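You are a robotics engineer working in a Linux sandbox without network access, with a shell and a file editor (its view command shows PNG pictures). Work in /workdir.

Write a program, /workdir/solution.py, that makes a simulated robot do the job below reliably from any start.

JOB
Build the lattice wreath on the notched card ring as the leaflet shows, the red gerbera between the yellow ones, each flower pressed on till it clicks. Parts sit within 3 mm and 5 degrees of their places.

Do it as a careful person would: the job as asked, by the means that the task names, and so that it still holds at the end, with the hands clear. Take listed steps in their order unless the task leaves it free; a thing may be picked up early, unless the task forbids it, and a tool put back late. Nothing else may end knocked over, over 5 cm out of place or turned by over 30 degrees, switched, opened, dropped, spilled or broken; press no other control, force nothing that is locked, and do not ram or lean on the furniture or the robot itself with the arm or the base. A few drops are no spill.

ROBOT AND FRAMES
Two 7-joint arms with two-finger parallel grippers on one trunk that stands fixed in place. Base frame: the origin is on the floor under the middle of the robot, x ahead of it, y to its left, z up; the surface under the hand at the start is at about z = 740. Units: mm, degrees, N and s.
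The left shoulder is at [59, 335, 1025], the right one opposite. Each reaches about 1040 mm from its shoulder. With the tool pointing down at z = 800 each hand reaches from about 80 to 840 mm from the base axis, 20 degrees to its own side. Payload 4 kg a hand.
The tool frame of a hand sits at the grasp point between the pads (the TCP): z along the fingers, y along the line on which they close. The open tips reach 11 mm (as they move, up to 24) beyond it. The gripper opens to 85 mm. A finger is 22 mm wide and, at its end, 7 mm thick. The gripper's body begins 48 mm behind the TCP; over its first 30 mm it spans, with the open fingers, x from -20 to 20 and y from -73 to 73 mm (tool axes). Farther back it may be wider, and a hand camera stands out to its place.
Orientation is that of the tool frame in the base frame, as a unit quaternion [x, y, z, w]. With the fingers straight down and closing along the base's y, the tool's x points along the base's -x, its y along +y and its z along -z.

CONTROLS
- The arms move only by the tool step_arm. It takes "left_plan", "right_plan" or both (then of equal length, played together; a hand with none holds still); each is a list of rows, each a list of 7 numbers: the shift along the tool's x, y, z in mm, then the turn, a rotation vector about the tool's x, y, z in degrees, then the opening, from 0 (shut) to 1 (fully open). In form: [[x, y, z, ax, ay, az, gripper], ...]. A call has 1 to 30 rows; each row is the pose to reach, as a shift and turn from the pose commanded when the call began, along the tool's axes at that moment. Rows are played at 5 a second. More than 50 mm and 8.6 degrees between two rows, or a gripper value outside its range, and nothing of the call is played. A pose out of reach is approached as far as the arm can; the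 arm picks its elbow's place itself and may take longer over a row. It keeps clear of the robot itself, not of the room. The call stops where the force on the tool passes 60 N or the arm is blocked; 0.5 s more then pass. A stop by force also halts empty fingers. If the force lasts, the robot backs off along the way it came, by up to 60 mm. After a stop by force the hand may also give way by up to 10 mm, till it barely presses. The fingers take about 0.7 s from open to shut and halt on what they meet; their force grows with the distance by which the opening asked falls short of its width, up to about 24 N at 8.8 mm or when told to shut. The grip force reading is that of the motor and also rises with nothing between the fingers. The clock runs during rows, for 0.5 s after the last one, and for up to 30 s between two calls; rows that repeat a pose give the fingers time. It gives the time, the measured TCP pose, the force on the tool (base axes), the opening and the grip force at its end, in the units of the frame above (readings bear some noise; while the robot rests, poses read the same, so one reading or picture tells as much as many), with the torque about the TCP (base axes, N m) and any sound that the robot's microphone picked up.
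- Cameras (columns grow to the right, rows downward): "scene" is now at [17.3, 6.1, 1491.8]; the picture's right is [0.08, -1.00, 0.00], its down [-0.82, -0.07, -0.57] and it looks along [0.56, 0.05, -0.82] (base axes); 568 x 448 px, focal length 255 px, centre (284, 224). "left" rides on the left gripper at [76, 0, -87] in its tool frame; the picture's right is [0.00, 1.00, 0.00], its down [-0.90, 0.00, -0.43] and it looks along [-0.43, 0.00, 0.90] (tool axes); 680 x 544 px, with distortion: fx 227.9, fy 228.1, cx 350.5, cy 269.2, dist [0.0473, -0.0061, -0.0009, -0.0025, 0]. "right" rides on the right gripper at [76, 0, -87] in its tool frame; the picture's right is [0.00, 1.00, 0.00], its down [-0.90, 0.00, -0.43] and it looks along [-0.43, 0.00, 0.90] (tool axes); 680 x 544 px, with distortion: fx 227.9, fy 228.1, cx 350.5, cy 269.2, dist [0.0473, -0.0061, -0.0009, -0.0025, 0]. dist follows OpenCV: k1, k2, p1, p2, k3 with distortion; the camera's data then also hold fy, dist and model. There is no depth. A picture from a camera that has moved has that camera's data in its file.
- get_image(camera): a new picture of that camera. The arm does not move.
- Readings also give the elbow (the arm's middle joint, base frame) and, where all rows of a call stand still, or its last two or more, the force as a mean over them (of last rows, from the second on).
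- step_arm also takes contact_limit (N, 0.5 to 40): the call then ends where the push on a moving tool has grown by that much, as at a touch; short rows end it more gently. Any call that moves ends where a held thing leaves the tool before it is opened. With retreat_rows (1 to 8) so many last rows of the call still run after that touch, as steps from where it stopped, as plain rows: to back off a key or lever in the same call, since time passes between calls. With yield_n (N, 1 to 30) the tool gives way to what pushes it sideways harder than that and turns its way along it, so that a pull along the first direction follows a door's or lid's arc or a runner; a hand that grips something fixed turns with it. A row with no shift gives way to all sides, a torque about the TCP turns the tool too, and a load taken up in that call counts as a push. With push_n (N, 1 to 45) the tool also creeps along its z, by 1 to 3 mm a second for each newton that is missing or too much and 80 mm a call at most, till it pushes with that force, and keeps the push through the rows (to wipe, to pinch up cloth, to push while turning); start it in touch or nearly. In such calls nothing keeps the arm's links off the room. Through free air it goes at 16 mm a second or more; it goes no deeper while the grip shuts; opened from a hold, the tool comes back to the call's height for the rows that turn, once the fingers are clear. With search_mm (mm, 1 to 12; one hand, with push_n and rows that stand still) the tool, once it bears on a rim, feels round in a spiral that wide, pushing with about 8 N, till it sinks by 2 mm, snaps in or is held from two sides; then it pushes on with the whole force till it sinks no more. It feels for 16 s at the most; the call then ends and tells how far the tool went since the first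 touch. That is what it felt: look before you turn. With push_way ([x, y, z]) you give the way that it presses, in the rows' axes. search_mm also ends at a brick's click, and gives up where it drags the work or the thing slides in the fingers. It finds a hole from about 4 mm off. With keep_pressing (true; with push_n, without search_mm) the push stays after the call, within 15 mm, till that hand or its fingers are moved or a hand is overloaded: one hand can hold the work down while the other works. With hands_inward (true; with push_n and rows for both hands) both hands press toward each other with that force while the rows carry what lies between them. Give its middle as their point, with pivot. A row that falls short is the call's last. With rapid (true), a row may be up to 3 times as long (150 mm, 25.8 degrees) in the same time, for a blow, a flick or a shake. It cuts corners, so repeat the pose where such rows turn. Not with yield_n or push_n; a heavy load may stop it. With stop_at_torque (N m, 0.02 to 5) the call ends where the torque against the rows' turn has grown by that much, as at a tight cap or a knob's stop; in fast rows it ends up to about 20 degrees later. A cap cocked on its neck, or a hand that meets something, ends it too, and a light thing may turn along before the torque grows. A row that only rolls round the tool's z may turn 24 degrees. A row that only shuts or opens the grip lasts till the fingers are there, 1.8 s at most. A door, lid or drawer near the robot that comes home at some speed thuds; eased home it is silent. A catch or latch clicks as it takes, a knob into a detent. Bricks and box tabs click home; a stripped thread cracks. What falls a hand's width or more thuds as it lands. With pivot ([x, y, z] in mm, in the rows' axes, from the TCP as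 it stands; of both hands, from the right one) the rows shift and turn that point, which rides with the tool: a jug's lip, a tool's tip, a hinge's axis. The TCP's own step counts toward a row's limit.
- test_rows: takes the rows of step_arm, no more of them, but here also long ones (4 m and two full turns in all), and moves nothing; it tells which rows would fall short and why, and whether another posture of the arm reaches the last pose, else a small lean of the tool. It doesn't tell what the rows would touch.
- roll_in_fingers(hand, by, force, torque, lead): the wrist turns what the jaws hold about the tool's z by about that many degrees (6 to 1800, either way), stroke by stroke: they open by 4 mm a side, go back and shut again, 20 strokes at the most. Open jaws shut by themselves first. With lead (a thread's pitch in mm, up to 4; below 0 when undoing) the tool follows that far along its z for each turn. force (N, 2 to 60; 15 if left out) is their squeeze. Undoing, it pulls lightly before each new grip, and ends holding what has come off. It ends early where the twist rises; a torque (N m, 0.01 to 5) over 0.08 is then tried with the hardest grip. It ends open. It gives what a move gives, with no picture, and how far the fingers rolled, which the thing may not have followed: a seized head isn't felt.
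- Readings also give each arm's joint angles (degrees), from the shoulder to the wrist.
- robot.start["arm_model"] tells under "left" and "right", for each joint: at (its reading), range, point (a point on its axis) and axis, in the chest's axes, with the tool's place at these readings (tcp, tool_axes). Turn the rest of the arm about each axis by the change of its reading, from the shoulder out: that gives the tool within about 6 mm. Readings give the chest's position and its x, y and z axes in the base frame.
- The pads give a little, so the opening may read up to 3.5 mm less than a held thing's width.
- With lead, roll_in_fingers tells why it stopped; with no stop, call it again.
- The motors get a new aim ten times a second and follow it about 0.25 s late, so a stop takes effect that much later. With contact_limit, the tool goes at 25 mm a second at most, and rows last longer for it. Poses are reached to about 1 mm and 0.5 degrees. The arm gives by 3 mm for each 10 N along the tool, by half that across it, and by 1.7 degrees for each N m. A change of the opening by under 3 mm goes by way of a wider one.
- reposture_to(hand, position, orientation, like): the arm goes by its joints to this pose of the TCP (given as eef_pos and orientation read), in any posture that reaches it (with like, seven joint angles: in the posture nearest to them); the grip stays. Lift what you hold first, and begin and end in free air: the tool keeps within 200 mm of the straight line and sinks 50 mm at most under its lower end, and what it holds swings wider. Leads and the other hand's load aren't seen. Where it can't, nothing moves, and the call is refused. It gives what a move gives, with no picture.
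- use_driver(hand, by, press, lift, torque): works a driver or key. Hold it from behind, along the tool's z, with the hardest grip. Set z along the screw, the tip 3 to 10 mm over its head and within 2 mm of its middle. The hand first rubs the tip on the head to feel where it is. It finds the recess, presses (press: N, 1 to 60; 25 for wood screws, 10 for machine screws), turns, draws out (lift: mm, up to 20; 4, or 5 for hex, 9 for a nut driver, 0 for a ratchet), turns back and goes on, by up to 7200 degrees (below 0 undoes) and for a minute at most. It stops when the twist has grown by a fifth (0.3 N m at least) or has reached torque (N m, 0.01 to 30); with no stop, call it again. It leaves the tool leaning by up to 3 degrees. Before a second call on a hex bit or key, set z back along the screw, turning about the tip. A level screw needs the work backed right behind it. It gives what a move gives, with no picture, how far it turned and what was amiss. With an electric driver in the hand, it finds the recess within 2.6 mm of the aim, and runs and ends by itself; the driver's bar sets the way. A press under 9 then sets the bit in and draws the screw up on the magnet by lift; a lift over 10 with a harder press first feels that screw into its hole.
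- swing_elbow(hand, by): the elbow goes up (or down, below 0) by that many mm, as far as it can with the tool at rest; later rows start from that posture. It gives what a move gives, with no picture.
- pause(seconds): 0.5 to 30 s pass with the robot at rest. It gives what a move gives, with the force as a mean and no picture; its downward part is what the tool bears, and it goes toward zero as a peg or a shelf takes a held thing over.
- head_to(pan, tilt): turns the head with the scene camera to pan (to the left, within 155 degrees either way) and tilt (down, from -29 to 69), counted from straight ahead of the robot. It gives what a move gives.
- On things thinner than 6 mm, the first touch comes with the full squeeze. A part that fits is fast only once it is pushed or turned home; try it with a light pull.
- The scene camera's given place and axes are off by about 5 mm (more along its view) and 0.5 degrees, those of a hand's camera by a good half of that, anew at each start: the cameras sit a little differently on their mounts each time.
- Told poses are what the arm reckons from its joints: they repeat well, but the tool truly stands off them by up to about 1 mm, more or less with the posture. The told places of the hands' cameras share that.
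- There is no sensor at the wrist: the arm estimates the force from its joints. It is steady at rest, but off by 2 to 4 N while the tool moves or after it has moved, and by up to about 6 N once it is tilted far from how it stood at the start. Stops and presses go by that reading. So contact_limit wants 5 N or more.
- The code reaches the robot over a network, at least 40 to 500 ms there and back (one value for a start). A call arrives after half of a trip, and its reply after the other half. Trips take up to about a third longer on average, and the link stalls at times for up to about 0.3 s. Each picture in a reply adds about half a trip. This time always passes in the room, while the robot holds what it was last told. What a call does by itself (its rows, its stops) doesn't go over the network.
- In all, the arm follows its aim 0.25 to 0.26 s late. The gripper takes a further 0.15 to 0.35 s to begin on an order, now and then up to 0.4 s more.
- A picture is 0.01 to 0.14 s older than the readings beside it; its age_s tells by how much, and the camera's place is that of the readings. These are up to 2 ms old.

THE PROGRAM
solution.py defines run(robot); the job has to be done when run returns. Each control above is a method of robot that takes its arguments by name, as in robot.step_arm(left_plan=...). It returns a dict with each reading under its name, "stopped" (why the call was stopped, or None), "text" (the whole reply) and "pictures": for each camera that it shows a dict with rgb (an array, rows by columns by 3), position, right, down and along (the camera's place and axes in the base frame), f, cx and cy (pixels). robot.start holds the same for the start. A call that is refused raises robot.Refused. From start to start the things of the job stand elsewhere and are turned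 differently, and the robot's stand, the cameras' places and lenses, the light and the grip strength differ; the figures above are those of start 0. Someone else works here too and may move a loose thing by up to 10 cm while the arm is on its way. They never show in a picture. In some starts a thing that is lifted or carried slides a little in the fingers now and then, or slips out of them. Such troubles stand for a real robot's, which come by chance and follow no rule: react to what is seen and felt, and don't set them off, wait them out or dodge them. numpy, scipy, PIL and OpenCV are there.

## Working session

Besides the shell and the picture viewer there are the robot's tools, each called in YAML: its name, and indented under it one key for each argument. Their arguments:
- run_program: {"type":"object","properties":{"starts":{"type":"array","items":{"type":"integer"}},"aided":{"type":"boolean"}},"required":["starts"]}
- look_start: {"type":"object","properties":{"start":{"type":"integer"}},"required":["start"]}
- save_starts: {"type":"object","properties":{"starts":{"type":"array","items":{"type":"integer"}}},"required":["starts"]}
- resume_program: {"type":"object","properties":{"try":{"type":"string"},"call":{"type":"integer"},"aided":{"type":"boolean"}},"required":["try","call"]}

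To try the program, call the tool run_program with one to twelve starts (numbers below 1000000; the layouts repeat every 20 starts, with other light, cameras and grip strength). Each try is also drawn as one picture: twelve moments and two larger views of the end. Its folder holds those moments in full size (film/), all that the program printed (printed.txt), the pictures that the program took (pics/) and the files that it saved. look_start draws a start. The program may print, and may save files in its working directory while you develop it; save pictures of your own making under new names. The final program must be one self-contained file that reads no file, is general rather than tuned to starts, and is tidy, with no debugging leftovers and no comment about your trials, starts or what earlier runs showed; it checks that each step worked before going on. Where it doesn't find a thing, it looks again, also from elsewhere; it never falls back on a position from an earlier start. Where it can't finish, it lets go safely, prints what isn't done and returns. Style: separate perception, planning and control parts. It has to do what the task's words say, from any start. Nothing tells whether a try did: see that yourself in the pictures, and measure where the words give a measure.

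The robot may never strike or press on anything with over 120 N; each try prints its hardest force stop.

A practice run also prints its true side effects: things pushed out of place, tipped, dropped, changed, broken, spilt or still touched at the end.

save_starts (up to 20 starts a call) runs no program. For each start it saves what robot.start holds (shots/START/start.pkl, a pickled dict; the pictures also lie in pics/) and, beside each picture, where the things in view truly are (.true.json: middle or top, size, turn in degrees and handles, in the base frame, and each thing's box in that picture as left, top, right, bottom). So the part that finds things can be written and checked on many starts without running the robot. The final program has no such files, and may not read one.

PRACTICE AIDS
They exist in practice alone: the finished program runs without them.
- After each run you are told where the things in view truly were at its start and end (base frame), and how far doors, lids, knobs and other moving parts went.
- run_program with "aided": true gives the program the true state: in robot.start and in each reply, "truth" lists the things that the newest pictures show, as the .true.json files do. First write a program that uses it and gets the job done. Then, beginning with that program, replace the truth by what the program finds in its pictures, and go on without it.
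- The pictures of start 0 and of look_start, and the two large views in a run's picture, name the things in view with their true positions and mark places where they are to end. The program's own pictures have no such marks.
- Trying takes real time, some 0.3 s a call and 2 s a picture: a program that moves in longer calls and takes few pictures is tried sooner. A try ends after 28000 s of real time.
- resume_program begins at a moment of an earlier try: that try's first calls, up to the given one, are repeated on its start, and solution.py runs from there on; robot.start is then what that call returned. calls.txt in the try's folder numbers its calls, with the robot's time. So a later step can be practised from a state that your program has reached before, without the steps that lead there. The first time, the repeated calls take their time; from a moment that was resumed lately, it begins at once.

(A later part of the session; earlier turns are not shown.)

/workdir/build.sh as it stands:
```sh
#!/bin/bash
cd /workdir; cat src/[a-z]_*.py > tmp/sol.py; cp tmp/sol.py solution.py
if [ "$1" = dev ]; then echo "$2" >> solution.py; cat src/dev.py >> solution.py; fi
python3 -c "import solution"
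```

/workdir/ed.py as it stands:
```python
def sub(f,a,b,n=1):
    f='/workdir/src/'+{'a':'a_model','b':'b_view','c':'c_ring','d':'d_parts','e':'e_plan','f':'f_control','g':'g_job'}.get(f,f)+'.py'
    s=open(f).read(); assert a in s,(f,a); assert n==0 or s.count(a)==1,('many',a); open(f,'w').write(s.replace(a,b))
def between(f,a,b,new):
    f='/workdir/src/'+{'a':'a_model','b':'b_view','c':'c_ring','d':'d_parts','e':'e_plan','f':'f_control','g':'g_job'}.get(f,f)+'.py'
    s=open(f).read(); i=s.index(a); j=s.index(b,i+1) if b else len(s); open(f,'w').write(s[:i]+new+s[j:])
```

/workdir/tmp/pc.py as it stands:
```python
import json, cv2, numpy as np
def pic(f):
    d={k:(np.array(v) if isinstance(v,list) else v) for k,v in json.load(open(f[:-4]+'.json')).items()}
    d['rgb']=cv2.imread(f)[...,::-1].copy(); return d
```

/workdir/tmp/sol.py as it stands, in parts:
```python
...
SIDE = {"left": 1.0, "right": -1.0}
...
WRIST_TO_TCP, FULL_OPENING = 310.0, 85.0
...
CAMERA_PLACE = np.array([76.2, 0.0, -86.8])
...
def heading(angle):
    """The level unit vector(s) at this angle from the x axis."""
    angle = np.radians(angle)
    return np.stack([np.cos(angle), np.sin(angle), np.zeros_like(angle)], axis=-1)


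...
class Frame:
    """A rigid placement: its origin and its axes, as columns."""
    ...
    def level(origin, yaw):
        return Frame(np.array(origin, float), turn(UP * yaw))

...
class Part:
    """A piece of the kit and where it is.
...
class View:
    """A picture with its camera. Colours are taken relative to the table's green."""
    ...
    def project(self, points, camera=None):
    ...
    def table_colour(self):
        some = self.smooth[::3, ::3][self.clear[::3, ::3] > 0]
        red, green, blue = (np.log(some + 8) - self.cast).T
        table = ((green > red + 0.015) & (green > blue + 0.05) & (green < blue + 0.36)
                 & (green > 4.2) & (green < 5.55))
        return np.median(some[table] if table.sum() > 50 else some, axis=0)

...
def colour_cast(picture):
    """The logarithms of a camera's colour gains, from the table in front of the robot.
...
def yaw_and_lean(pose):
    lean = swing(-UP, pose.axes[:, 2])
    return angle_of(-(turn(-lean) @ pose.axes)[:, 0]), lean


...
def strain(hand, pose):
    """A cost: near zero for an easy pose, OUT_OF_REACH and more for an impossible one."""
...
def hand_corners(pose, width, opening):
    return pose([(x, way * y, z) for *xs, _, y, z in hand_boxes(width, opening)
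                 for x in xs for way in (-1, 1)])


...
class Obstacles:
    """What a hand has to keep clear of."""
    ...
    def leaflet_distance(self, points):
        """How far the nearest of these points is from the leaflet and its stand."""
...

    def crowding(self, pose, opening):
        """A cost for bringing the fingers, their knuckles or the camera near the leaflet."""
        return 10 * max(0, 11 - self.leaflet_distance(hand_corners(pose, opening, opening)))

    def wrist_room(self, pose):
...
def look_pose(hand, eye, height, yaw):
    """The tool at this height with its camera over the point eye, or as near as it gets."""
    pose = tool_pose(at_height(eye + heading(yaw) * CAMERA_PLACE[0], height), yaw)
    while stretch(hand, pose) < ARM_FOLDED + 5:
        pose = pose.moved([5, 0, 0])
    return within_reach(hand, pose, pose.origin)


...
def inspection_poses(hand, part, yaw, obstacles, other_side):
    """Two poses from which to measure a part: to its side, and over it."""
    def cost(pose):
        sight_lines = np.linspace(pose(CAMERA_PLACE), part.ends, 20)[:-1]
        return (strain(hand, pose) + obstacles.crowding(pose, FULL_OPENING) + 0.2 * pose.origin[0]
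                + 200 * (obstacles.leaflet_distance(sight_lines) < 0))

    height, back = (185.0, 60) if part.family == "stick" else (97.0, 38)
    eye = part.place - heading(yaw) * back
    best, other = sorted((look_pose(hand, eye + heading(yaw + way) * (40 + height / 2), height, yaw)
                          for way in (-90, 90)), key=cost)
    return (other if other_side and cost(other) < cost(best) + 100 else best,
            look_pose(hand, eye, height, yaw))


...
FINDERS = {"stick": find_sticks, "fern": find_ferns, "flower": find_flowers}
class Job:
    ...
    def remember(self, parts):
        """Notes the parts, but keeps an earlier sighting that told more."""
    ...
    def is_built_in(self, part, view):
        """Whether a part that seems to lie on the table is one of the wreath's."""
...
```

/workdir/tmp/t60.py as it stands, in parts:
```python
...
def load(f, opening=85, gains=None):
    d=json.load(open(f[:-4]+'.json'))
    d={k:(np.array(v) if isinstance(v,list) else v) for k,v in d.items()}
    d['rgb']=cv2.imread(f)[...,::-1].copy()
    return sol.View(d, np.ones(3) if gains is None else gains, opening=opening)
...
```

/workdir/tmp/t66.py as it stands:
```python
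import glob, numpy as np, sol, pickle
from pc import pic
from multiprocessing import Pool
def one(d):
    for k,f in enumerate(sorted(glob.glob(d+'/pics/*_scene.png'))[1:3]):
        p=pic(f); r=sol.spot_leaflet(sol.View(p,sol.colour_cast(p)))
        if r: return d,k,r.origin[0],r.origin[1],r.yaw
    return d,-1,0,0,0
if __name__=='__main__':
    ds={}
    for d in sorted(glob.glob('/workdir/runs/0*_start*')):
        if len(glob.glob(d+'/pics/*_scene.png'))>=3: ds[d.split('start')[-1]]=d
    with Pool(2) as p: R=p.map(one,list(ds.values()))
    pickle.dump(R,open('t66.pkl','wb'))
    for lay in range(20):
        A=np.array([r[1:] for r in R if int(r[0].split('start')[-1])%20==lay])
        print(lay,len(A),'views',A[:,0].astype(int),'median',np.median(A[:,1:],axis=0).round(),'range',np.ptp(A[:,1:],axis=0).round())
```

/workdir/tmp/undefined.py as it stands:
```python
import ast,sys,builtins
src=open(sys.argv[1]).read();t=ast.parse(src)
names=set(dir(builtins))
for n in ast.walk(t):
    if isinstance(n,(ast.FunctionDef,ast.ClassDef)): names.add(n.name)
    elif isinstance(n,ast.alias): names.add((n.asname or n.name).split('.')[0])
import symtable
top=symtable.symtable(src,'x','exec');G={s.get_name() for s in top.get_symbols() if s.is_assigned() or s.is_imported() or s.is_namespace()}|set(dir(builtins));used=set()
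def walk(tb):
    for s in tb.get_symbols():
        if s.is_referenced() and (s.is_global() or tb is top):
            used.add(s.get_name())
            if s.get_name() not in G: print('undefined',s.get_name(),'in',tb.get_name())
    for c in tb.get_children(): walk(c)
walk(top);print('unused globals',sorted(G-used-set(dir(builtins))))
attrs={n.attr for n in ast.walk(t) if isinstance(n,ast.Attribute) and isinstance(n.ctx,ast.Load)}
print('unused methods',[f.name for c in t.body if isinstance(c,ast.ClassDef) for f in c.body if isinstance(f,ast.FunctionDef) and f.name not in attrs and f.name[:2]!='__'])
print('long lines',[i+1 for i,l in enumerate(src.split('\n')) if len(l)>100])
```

```bash
cd /workdir/tmp; python3 - <<'E'
import pickle,glob,cv2,numpy as np,sol
from pc import pic
R=[r for r in pickle.load(open('t66.pkl','rb')) if int(r[0].split('start')[-1])%20==1]
for r in R: print(r[0],np.round(r[1:]))
r=max(R,key=lambda r:abs(r[2]-729))
p=pic(sorted(glob.glob(r[0]+'/pics/*_scene.png'))[1]); v=sol.View(p,sol.colour_cast(p)); print(v.cast,v.table_colour)
a=v.rgb[...,::-1].copy(); cv2.circle(a,tuple(v.project(np.array([r[2],r[3],740])).astype(int).tolist()),5,(255,0,255),2)
cv2.imwrite('o.png',np.hstack([a,np.dstack([(v.bare*255).astype(np.uint8)]*3)]))
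E
```

```text
/workdir/runs/014_start21 [  0. 141. 508.   6.]
/workdir/runs/016_start1 [  0. 738.  42.  -6.]
/workdir/runs/020_start61 [  0. 731.  35.  -6.]
/workdir/runs/026_start1001 [  0. 725.  43.  -6.]
/workdir/runs/027_start81 [  0. 726.  50.  -6.]
/workdir/runs/029_start121 [  0. 735.  48.  -6.]
/workdir/runs/033_start1041 [  0. 729.  36.  -6.]
[ 0.12630616  0.         -0.07964997] [253.34853 227.6276  192.1441 ]
```

View /workdir/tmp/o.png

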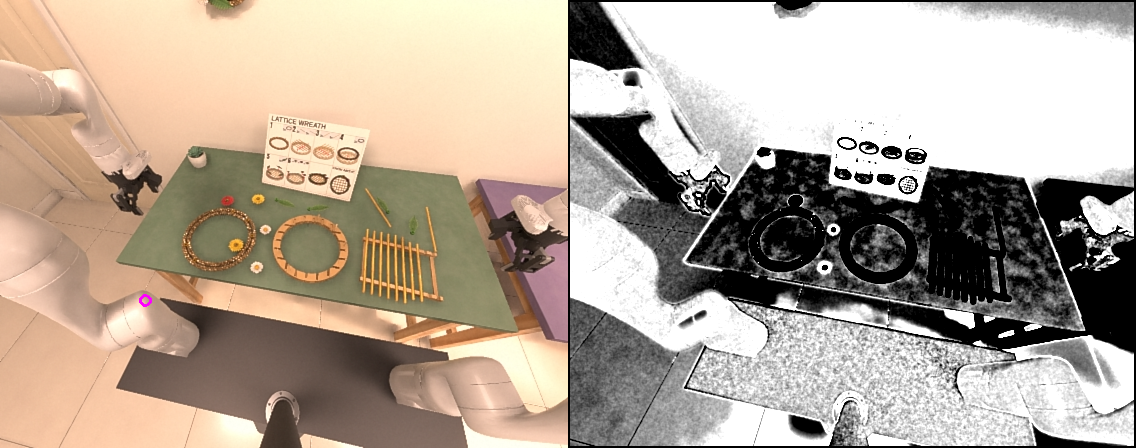

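```bash
cd /workdir; python3 - <<'E'
import sys; sys.path.insert(0,'/workdir')
from ed import *
sub('b','''                 & (green > 4.2) & (green < 5.55))
        return np.median(some''','''                 & (green > 4.2) & (green < 5.55) & (some[:, 0] < 235))
        return np.median(some''')
E
./build.sh; cd tmp; python3 t66.py | cut -c1-100 | head -4; cat > t67.py <<'E'
import glob, numpy as np, sol, pickle
from pc import pic
from multiprocessing import Pool
def one(d):
    out=[]
    for cam in ('left','right','scene'):
        fs=sorted(glob.glob(f'{d}/pics/*_{cam}.png')); c=sol.colour_cast(pic(fs[0]))
        n=60 if abs(c[0])>0.065 else 8
        if len(fs)>n: fs=[fs[i] for i in np.linspace(0,len(fs)-1,n).astype(int)]
        for f in fs:
            v=sol.View(pic(f),c,opening=None if cam=='scene' else 85); t=np.log(v.table_colour+8)
            out.append((np.abs(t-t[1]-c-sol.TABLE_TINT).max(),f,c,v.table_colour))
    return out
if __name__=='__main__':
    ds={}
    for d in sorted(glob.glob('/workdir/runs/0*_start*')):
        if len(glob.glob(d+'/pics/*_scene.png'))>=3: ds[d.split('start')[-1]]=d
    with Pool(2) as p: R=sum(p.map(one,list(ds.values())),[])
    R.sort(key=lambda r:-r[0]); print(len(R))
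    for r in R[:8]: print(round(r[0],3),r[1],r[2].round(2),r[3].round())
E
python3 t67.py; sed -n 100,124p ../src/g_job.py; grep -n "def hand_corners" -A8 ../src/e_plan.py;  grep -n "def hand_boxes" -A14 ../src/e_plan.py; grep -n "    def travel" -A36 ../src/f_control.py; grep -n "    def grip" -A22 ../src/f_control.py; grep -n "^SURVEY\|^TRAVEL\|^OUT_OF" -A1 ../src/*.py
```

```text
0 8 views [0 0 0 0 0 0 0 0] median [716. 129.   0.] range [25. 16.  0.]
1 7 views [0 0 0 0 0 0 0] median [729.  43.  -6.] range [12. 15.  0.]
2 10 views [0 0 0 0 0 0 0 0 0 0] median [800. 144.  -4.] range [34. 18.  4.]
3 8 views [0 0 0 0 0 0 0 0] median [784.  61.  -5.] range [22. 15.  2.]
3322
0.109 /workdir/runs/030_start131/pics/376_left.png [-0.06  0.    0.01] [123. 146. 107.]
0.044 /workdir/runs/010_start9/pics/333_left.png [ 0.01  0.   -0.03] [ 96. 103.  76.]
0.041 /workdir/runs/025_start1014/pics/640_right.png [-0.08  0.    0.06] [104. 122. 102.]
0.041 /workdir/runs/025_start1014/pics/555_right.png [-0.08  0.    0.06] [106. 129. 106.]
0.039 /workdir/runs/020_start60/pics/397_right.png [-0.05  0.    0.04] [142. 161. 133.]
0.038 /workdir/runs/027_start74/pics/472_left.png [-0.02  0.    0.02] [104. 115.  93.]
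0.038 /workdir/runs/025_start1014/pics/887_left.png [-0.05  0.    0.04] [ 94. 107.  86.]
0.038 /workdir/runs/030_start131/pics/417_right.png [ 0.  0. -0.] [141. 154. 119.]

    def withdraw(self):
        self.ready_hands()
        for hand in SIDE:
            try:
                self.rest(hand)
            except (Setback, self.robot.Refused) as trouble:
                print(f"Trouble taking the {hand} hand away: {trouble}")

    # ----- finding things --------------------------------------------------------------

    def overviews(self, near):
        """Views from high over the table, beginning at the given place."""
        places = [p for p in SURVEY_PLACES if level_distance(p, near[:2]) > 60]
        places.sort(key=lambda place: level_distance(place, near[:2]))
        for place in [near] + places:
            arm = self.use(nearer_hand(place))
            arm.travel(survey_pose(arm.hand, place), FULL_OPENING)
            view = arm.look()
            if self.plait_on and level_distance(view.camera.origin, self.ring.origin) < 230:
                self.update_ring(view)
            if self.ring:
                for finder in FINDERS.values():
                    self.remember(part for part in finder(view) if not self.is_built_in(part, view))
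            yield view
85:def hand_corners(pose, width, opening):
86-    return pose([(x, way * y, z) for *xs, _, y, z in hand_boxes(width, opening)
87-                 for x in xs for way in (-1, 1)])
88-
89-
90-def ring_tops(plait_on):
91-    """Points on top of the ring or its plait, and of the pegs."""
92-    radii = PEG_CIRCLE + np.array([-1, 0, 1]) * (PLAIT_WIDTH / 2 if plait_on else 14)
93-    rim = heading(np.arange(0, 360, 2.0)) * radii[:, None, None]
73:def hand_boxes(width, opening):
74-    """The room that the hand takes while its fingers close from this opening to this width.
75-
76-    Each box reaches from the wrist to a z of the tool, and lies on both sides of its y:
77-    (least x, most x, least y, most y, z).
78-    """
79-    inner, outer, tip = width / 2, opening / 2, tip_reach(width)
80-    return [(-11, 11, inner, outer + 8, tip), (-11, 11, inner, outer + 14, tip - 6),
81-            (-15, 15, inner, outer + 28, tip - 37), (-20, 20, inner, outer + 36, tip - 47),
82-            (-45, 100, 0, 35, -76)]
83-
84-
85-def hand_corners(pose, width, opening):
86-    return pose([(x, way * y, z) for *xs, _, y, z in hand_boxes(width, opening)
87-                 for x in xs for way in (-1, 1)])
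166:    def travel(self, pose, opening=None, height=TRAVEL_HEIGHT):
167-        """Up, across and down to a pose; an empty hand takes this opening on the way."""
168-        if opening is not None:
169-            self.opening = opening
170-        height += self.droop
171-        low = [end for end in (self.aim, pose) if end.origin[2] < TABLE + height - 3]
172-        self.move(*(self.raised(end, height) for end in low), pose,
173-                  step=35.0 if self.held else 45.0)
174-        if not self.held and abs(wrap(self.twist_excess)) > 25:
175-            self.raise_elbow()
176-
177-    def feel(self, pose, force=TOUCH_FORCE):
178-        """Goes slowly to a pose, or till it meets something. Gives how far short it ended."""
179-        self._play(self._path([pose], 4.5), free=False, contact_limit=force)
180-        self.check_hold()
181-        return float(self.measured.origin[2] - pose.origin[2])
182-
183-    def set_fingers(self, opening):
184-        self.opening = opening
185-        self._play([self.aim], free=False)
186-
187-    def look(self):
188-        picture = self.robot.get_image(camera=self.hand)["pictures"][self.hand]
189-        return View(picture, self.cast, self.mount, self.height_error, self.width)
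190-
191-    def touch_table(self, place):
192-        """Feels for the table with shut fingers, and counts heights from there."""
193-        contact = tool_pose(at_height(place, tip_reach(0)), self.yaw)
194-        self.travel(contact.moved(UP * 25), opening=0.0)
195-        self.feel(contact.moved(-UP * 25))
196-        if not self.reply["stopped"]:
197-            raise Setback("the table isn't where it should be")
198-        error = self.measured.origin[2] - contact.origin[2]
199-        self.height_error += error
200-        self.aim = self.aim.moved(-UP * error)
201-
202-    def grip(self, part, grasp):
202:    def grip(self, part, grasp):
203-        """Comes down on a part, grips it and checks that it is between the fingers."""
204-        hold = grasp.hold
205-        self.opening, self.heard = hold.opening, ""
206-        self.move(self.raised(grasp.pose, grasp.pose.origin[2] - TABLE + 70),
207-                  grasp.pose.moved(UP * 32), step=35.0)
208-        growth = tip_reach(hold.width) - tip_reach(hold.opening)    # of the fingers as they close
209-        if self.feel(grasp.pose) > max(3.5, hold.spare - grasp.raised - growth):
210-            raise Setback("something is in the way of the fingers")
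211-        if self.reply["stopped"] and growth > 1.5:
212-            self.move(self.aim.moved(UP * (growth + 1)))
213-        self.set_fingers(0.0)
214-        width = self.width
215-        if abs(width - hold.width) > hold.play or width < 2:
216-            self.set_fingers(hold.opening)
217-            raise Setback(f"the fingers closed to {width:.0f} mm, not {hold.width:.0f}")
218-        self.held, self.grasp = Part(part.kind, held_frame(self.measured, part)), grasp
219-
220-    def nudge_between(self, pose, width):
221-        """Comes down open and narrows the fingers to this width, to centre a thing."""
222-        self.travel(pose.moved(UP * 25), FULL_OPENING)
223-        self.feel(pose)
224-        self.set_fingers(width)
../src/e_plan.py:6:TRAVEL_HEIGHT = 108.0               # of the TCP: what it holds then clears the flowers
../src/e_plan.py-7-MOST_LEAN = 72.0                    # of the tool from upright, with its camera on top
--
../src/e_plan.py:9:OUT_OF_REACH = 1000.0
../src/e_plan.py:10:SURVEY_HEIGHT = 250.0
../src/e_plan.py:11:SURVEY_PLACES = [(470, -250), (640, -330), (560, 30), (470, 330), (470, -520), (620, 300),
../src/e_plan.py-12-                 (400, 0), (470, 560)]
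```

```bash
cd /workdir/tmp; cat > t68.py <<'E'
import glob, os, numpy as np, sol, pickle
from sol import *
np.set_printoptions(precision=0,suppress=True)
A=[];B={}
for d,k,x,y,yaw in pickle.load(open('t66.pkl','rb')):
    if not os.path.exists(d+'/log.pkl') or int(d.split('/')[-1][:3])<21: continue
    ob=Obstacles(Frame.level([x,y,740],yaw),None,[])
    for l in pickle.load(open(d+'/log.pkl','rb')):
        A.append((ob.leaflet_distance(hand_corners(Frame(*l['aim']),l['w'],l['w'])),d.split('/')[-1],l['n'],l['where'][-1],l['aim'][0]))
        g=l['guess']
        if g and l['where'][-1]=='inspect':
            p=Part(g[0],Frame(*g[1]),g[2])
            B[(d,tuple(p.place))]=(ob.leaflet_distance(p.middle),d.split('/')[-1],l['n'],p.kind,p.place)
for X in (A,list(B.values())):
    X.sort(key=lambda a:a[0]); print(len(X))
    for a in X[:12]: print(round(a[0]),*a[1:])
E
python3 t68.py
```

```text
10824
-23 030_start130 243 inspect [ 799. -125.  837.]
-20 034_start1050 236 inspect [ 799. -125.  838.]
8 034_start1045 275 inspect [ 716. -180.  837.]
10 028_start105 259 inspect [ 718. -182.  837.]
11 030_start130 245 inspect [ 781. -212.  837.]
11 029_start117 328 fetch_for_peg [804. 292. 765.]
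11 028_start110 237 fetch_for_peg [ 739. -201.  766.]
12 034_start1050 238 inspect [ 780. -212.  837.]
13 028_start110 233 inspect [ 780. -211.  837.]
13 034_start1046 412 fetch_for_peg [606.  88. 767.]
14 030_start136 322 inspect [ 761. -121.  837.]
14 030_start130 249 fetch_for_peg [ 743. -201.  766.]
2104
28 029_start120 295 fern [670.  46. 740.]
28 029_start119 411 white [704.  16. 740.]
34 034_start1051 244 fern [622. -58. 740.]
35 028_start104 322 fern [645. -67. 740.]
37 030_start134 307 fern [665. 252. 740.]
38 034_start1046 264 fern [615. 155. 740.]
39 033_start1040 291 fern [667.  47. 740.]
40 026_start1000 383 fern [669.  46. 740.]
40 028_start106 263 fern [617. 153. 740.]
40 034_start1046 408 white [606.  87. 740.]
41 025_start1012 313 fern [759.   9. 740.]
41 028_start111 240 fern [616. -78. 740.]
```

```bash
cd /workdir/tmp; grep -n "^23[3-9] " ../runs/034_start1050/calls.txt; grep -n "#23[0-9]" ../runs/034_start1050/printed.txt | cut -c1-200; python3 - <<'E'
import glob, json, cv2, numpy as np, pickle
from sol import *
from pc import pic
np.set_printoptions(precision=0,suppress=True)
T=[]
R={r[0].split('/')[-1]:r for r in pickle.load(open('t66.pkl','rb'))}
for run,n in (('034_start1050',236),('030_start130',243)):
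    L=pickle.load(open(f'../runs/{run}/log.pkl','rb')); l=[l for l in L if l['n']==n][0]
    f=min(glob.glob(f'../runs/{run}/pics/*_{l["hand"]}.json'),key=lambda f:np.linalg.norm(np.array(json.load(open(f))['position'])-l['told']))
    p=pic(f[:-5]+'.png'); v=View(p,np.zeros(3),l['mount'],l['he'],l['w']); a=v.rgb[...,::-1].copy()
    _,_,x,y,yaw=R[run]; F=Frame.level([x,y,740],yaw); print(run,l['hand'],F.origin,yaw,yaw_and_lean(Frame(*l['aim'])),l['guess'][1][0])
    for s in (-210,210):
        for h in range(0,250,10): cv2.circle(a,tuple(v.project(F([h*0.7,s,h])).astype(int).tolist()),2,(255,0,255),-1)
    ob=Obstacles(F,None,[]); g=Part('fern',Frame(*l['guess'][1])); yw=yaw_and_lean(Frame(*l['aim']))[0]
    eye=g.place-heading(yw)*38
    for way in (-90,90):
        P=look_pose(l['hand'],eye+heading(yw+way)*88.5,97,yw); print(P.origin,strain(l['hand'],P),ob.crowding(P,85),ob.leaflet_distance(np.linspace(P(CAMERA_PLACE),g.ends,20)[:-1]))
    T.append(a)
cv2.imwrite('o.png',np.hstack(T))
E
grep -n "^def strain" -A14 ../src/e_plan.py
```

```text
233:233 359.0 s get_image
234:234 363.1 s step_arm
235:235 366.8 s step_arm
236:236 367.0 s get_image
237:237 368.5 s step_arm
238:238 368.6 s get_image
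239:239 370.9 s step_arm
82:  #233 plait [441.86   6.88 759.97] yaw -0.6 tilt 0.1 true-est [-0.86  0.13  0.03] yaw -91.0 tilt 0 off seat 1.1
83:#233 t=358.9 done the plait; ring [440.61   7.06] -0.46 true-est [-0.61 -0.06  0.  ] yaw -91.0 tilt 0
84:  #238 seen right fern [ 742.8  -201.54  740.  ] yaw 170.0 tilt 0.0 L 0.0 true-est [-0.01  0.47 -0.5 ] yaw 170.0 tilt 0
85:  #238 grasp cost 82 hold 0 tips [ 742.8  -201.54  741.5 ] lean [ 0. -0.  0.] yaw 350 
034_start1050 right [736.  63. 740.] 0.0 (-11.954152677752761, array([  4., -13.,   0.])) [ 743. -204.  740.]
[ 762. -299.  837.] 1076.3575468783954 0 61.45953908780092
[ 799. -126.  837.] 92.81675334777339 269.25629638522 33.7328917190724
030_start130 right [733.  63. 740.] 0.0 (-11.985644211775456, array([  4., -13.,   0.])) [ 744. -204.  740.]
[ 763. -298.  837.] 1076.4655798006079 0 60.59197848977317
[ 799. -125.  837.] 93.00397743176077 299.0578377061978 30.83658507157057
63:def strain(hand, pose):
64-    """A cost: near zero for an easy pose, OUT_OF_REACH and more for an impossible one."""
65-    reach, off_middle = stretch(hand, pose), abs(twist(hand, pose) - 180)
66-    bend, roll = wrist_angles(hand, pose)
67-    return (OUT_OF_REACH * (not ARM_FOLDED < reach < ARM_SPAN or off_middle > 165 or bend > 115)
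68-            + 0.3 * max(0, reach - 640, 320 - reach) + 1.5 * max(0, off_middle - 130)
69-            + 5 * max(0, bend - 100, 35 - bend) + 3 * max(0, roll - 85)
70-            + 3 * np.linalg.norm(yaw_and_lean(pose)[1]))
71-
72-
73-def hand_boxes(width, opening):
74-    """The room that the hand takes while its fingers close from this opening to this width.
75-
76-    Each box reaches from the wrist to a z of the tool, and lies on both sides of its y:
77-    (least x, most x, least y, most y, z).
```

View /workdir/tmp/o.png

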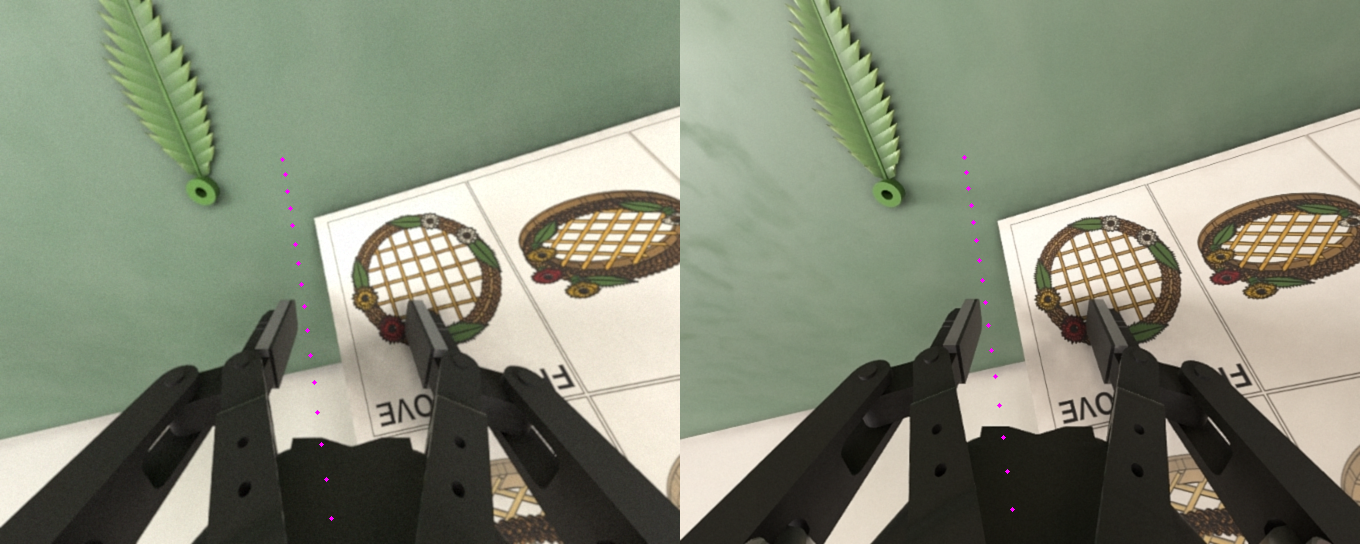

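```bash
cd /workdir; python3 - <<'E'
import sys; sys.path.insert(0,'/workdir')
from ed import *
sub('e','''    def crowding(self, pose, opening):
        """A cost for bringing the fingers, their knuckles or the camera near the leaflet."""
        return 10 * max(0, 11 - self.leaflet_distance(hand_corners(pose, opening, opening)))
''','''    def hidden(self, points, eye):
        """Whether the leaflet stands between the eye and any of these points."""
        return self.leaflet_distance(np.linspace(eye, points, 20)[:-1]) < 0

    def hand_room(self, pose, opening):
        """How far the fingers, their knuckles and the camera are from the leaflet."""
        return self.leaflet_distance(hand_corners(pose, opening, opening))

    def crowding(self, pose, opening):
        """A cost for bringing the hand near the leaflet."""
        return 10 * max(0, 11 - self.hand_room(pose, opening))
''')
sub('e','''    def cost(pose):
        sight_lines = np.linspace(pose(CAMERA_PLACE), part.ends, 20)[:-1]
        return (strain(hand, pose) + obstacles.crowding(pose, FULL_OPENING) + 0.2 * pose.origin[0]
                + 200 * (obstacles.leaflet_distance(sight_lines) < 0))

    height, back = (185.0, 60) if part.family == "stick" else (97.0, 38)
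    eye = part.place - heading(yaw) * back
    best, other = sorted((look_pose(hand, eye + heading(yaw + way) * (40 + height / 2), height, yaw)
                          for way in (-90, 90)), key=cost)
    return (other if other_side and cost(other) < cost(best) + 100 else best,
            look_pose(hand, eye, height, yaw))
''','''    def looking_from(place):
        poses = (look_pose(hand, place, height + rise, yaw) for rise in range(0, 400, 10))
        return next(pose for pose in poses if obstacles.hand_room(pose, FULL_OPENING) > 0)

    def cost(pose):
        return (strain(hand, pose) + obstacles.crowding(pose, FULL_OPENING)
                + pose.origin @ [0.2, 0, 5] + 200 * obstacles.hidden(part.ends, pose(CAMERA_PLACE)))

    height, back = (185.0, 60) if part.family == "stick" else (97.0, 38)
    eye = part.place - heading(yaw) * back
    best, other = sorted((looking_from(eye + heading(yaw + way) * (40 + height / 2))
                          for way in (-90, 90)), key=cost)
    return other if other_side and cost(other) < cost(best) + 100 else best, looking_from(eye)
''')
sub('g','''            if self.ring:
                for finder in FINDERS.values():
                    self.remember(part for part in finder(view) if not self.is_built_in(part, view))
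            yield view
''','''            if self.ring:
                self.remember(self.loose_parts_in(view))
            yield view

    def loose_parts_in(self, view):
        """The parts in view, but for those in the wreath and those printed on the leaflet."""
        obstacles = self.obstacles
        return [part for finder in FINDERS.values() for part in finder(view)
                if not self.is_built_in(part, view)
                and obstacles.leaflet_distance(part.middle) > -15]
''')
E
./build.sh; python3 tmp/undefined.py tmp/sol.py; cd tmp; cat > t69.py <<'E'
import glob, os, json, numpy as np, sol, pickle
from sol import *
from pc import pic
from multiprocessing import Pool
np.set_printoptions(precision=0,suppress=True)
def one(r):
    d,k,x,y,yaw=r; out=[]
    if not os.path.exists(d+'/log.pkl') or int(d.split('/')[-1][:3]) not in (28,29): return []
    ob=Obstacles(Frame.level([x,y,740],yaw),None,[])
    J={h:[(f,np.array(json.load(open(f))['position'])) for f in glob.glob(f'{d}/pics/*_{h}.json')] for h in SIDE}
    for l in pickle.load(open(d+'/log.pkl','rb')):
        if l['where'][-1]!='overviews': continue
        f=min(J[l['hand']],key=lambda e:np.linalg.norm(e[1]-l['told']))[0]
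        v=View(pic(f[:-5]+'.png'),np.zeros(3),l['mount'],l['he'],l['w'])
        for fi in FINDERS.values():
            for p in fi(v):
                a=ob.leaflet_distance(p.middle); b=ob.leaflet_distance(np.linspace(v.camera.origin,p.middle,20))
                if b<25: out.append((round(b),round(a),d.split('/')[-1],l['n'],p.kind,p.doubtful,p.middle))
    return out
if __name__=='__main__':
    with Pool(2) as p: R=sum(p.map(one,pickle.load(open('t66.pkl','rb'))),[])
    R.sort(key=lambda r:-r[0]); print(len(R))
    for r in R[:25]+R[25::8]: print(*r)
E
python3 t69.py
```

```text
unused globals ['Slot', 'run']
unused methods []
long lines []
21
-4 -4 028_start108 321 white True [ 769. -113.  740.]
-5 -5 028_start108 93 white True [ 769. -105.  740.]
-5 4 028_start113 144 white True [ 882. -130.  740.]
-5 -5 029_start125 41 white True [ 730. -107.  740.]
-5 -5 029_start125 171 white True [ 730. -108.  740.]
-5 -5 029_start125 190 white True [ 730. -108.  740.]
-5 -5 029_start125 300 white True [ 730. -116.  740.]
-5 -5 029_start127 195 white True [ 728. -238.  740.]
-11 -11 029_start121 42 white True [ 733. -103.  740.]
-11 -11 029_start121 188 white True [ 732. -103.  740.]
-11 -11 029_start121 274 white True [ 731. -114.  740.]
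-12 -12 028_start112 266 white True [840. -10. 740.]
-12 -12 029_start116 40 white True [ 755. -101.  740.]
-13 -13 028_start105 39 white True [ 732. -105.  740.]
-13 -13 028_start105 170 white True [ 731. -105.  740.]
-13 -13 028_start105 189 white True [ 732. -105.  740.]
-13 -13 028_start105 292 white True [ 731. -118.  740.]
-16 -16 028_start115 292 white True [ 798. -108.  740.]
-22 -22 029_start120 97 white True [730. -20. 740.]
-22 -22 029_start128 96 white True [ 769. -106.  740.]
-23 -23 029_start117 288 white True [ 827. -126.  740.]
```

```bash
cd /workdir; python3 - <<'E'
import sys; sys.path.insert(0,'/workdir')
from ed import *
sub('g','obstacles.leaflet_distance(part.middle) > -15]','obstacles.leaflet_distance(part.middle) > (5 if part.doubtful else -20)]')
E
./build.sh; python3 tmp/undefined.py tmp/sol.py; grep -n "def ring_tops" -A10 src/e_plan.py; ./build.sh dev
```

```text
unused globals ['Slot', 'run']
unused methods []
long lines []
90:def ring_tops(plait_on):
91-    """Points on top of the ring or its plait, and of the pegs."""
92-    radii = PEG_CIRCLE + np.array([-1, 0, 1]) * (PLAIT_WIDTH / 2 if plait_on else 14)
93-    rim = heading(np.arange(0, 360, 2.0)) * radii[:, None, None]
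94-    height = RING_HEIGHT + PLAIT_HEIGHT * plait_on
95-    return np.vstack([*(rim + UP * height), PEGS + UP * PEG_HEIGHT])
96-
97-
98-@dataclass
99-class Obstacles:
100-    """What a hand has to keep clear of."""
```

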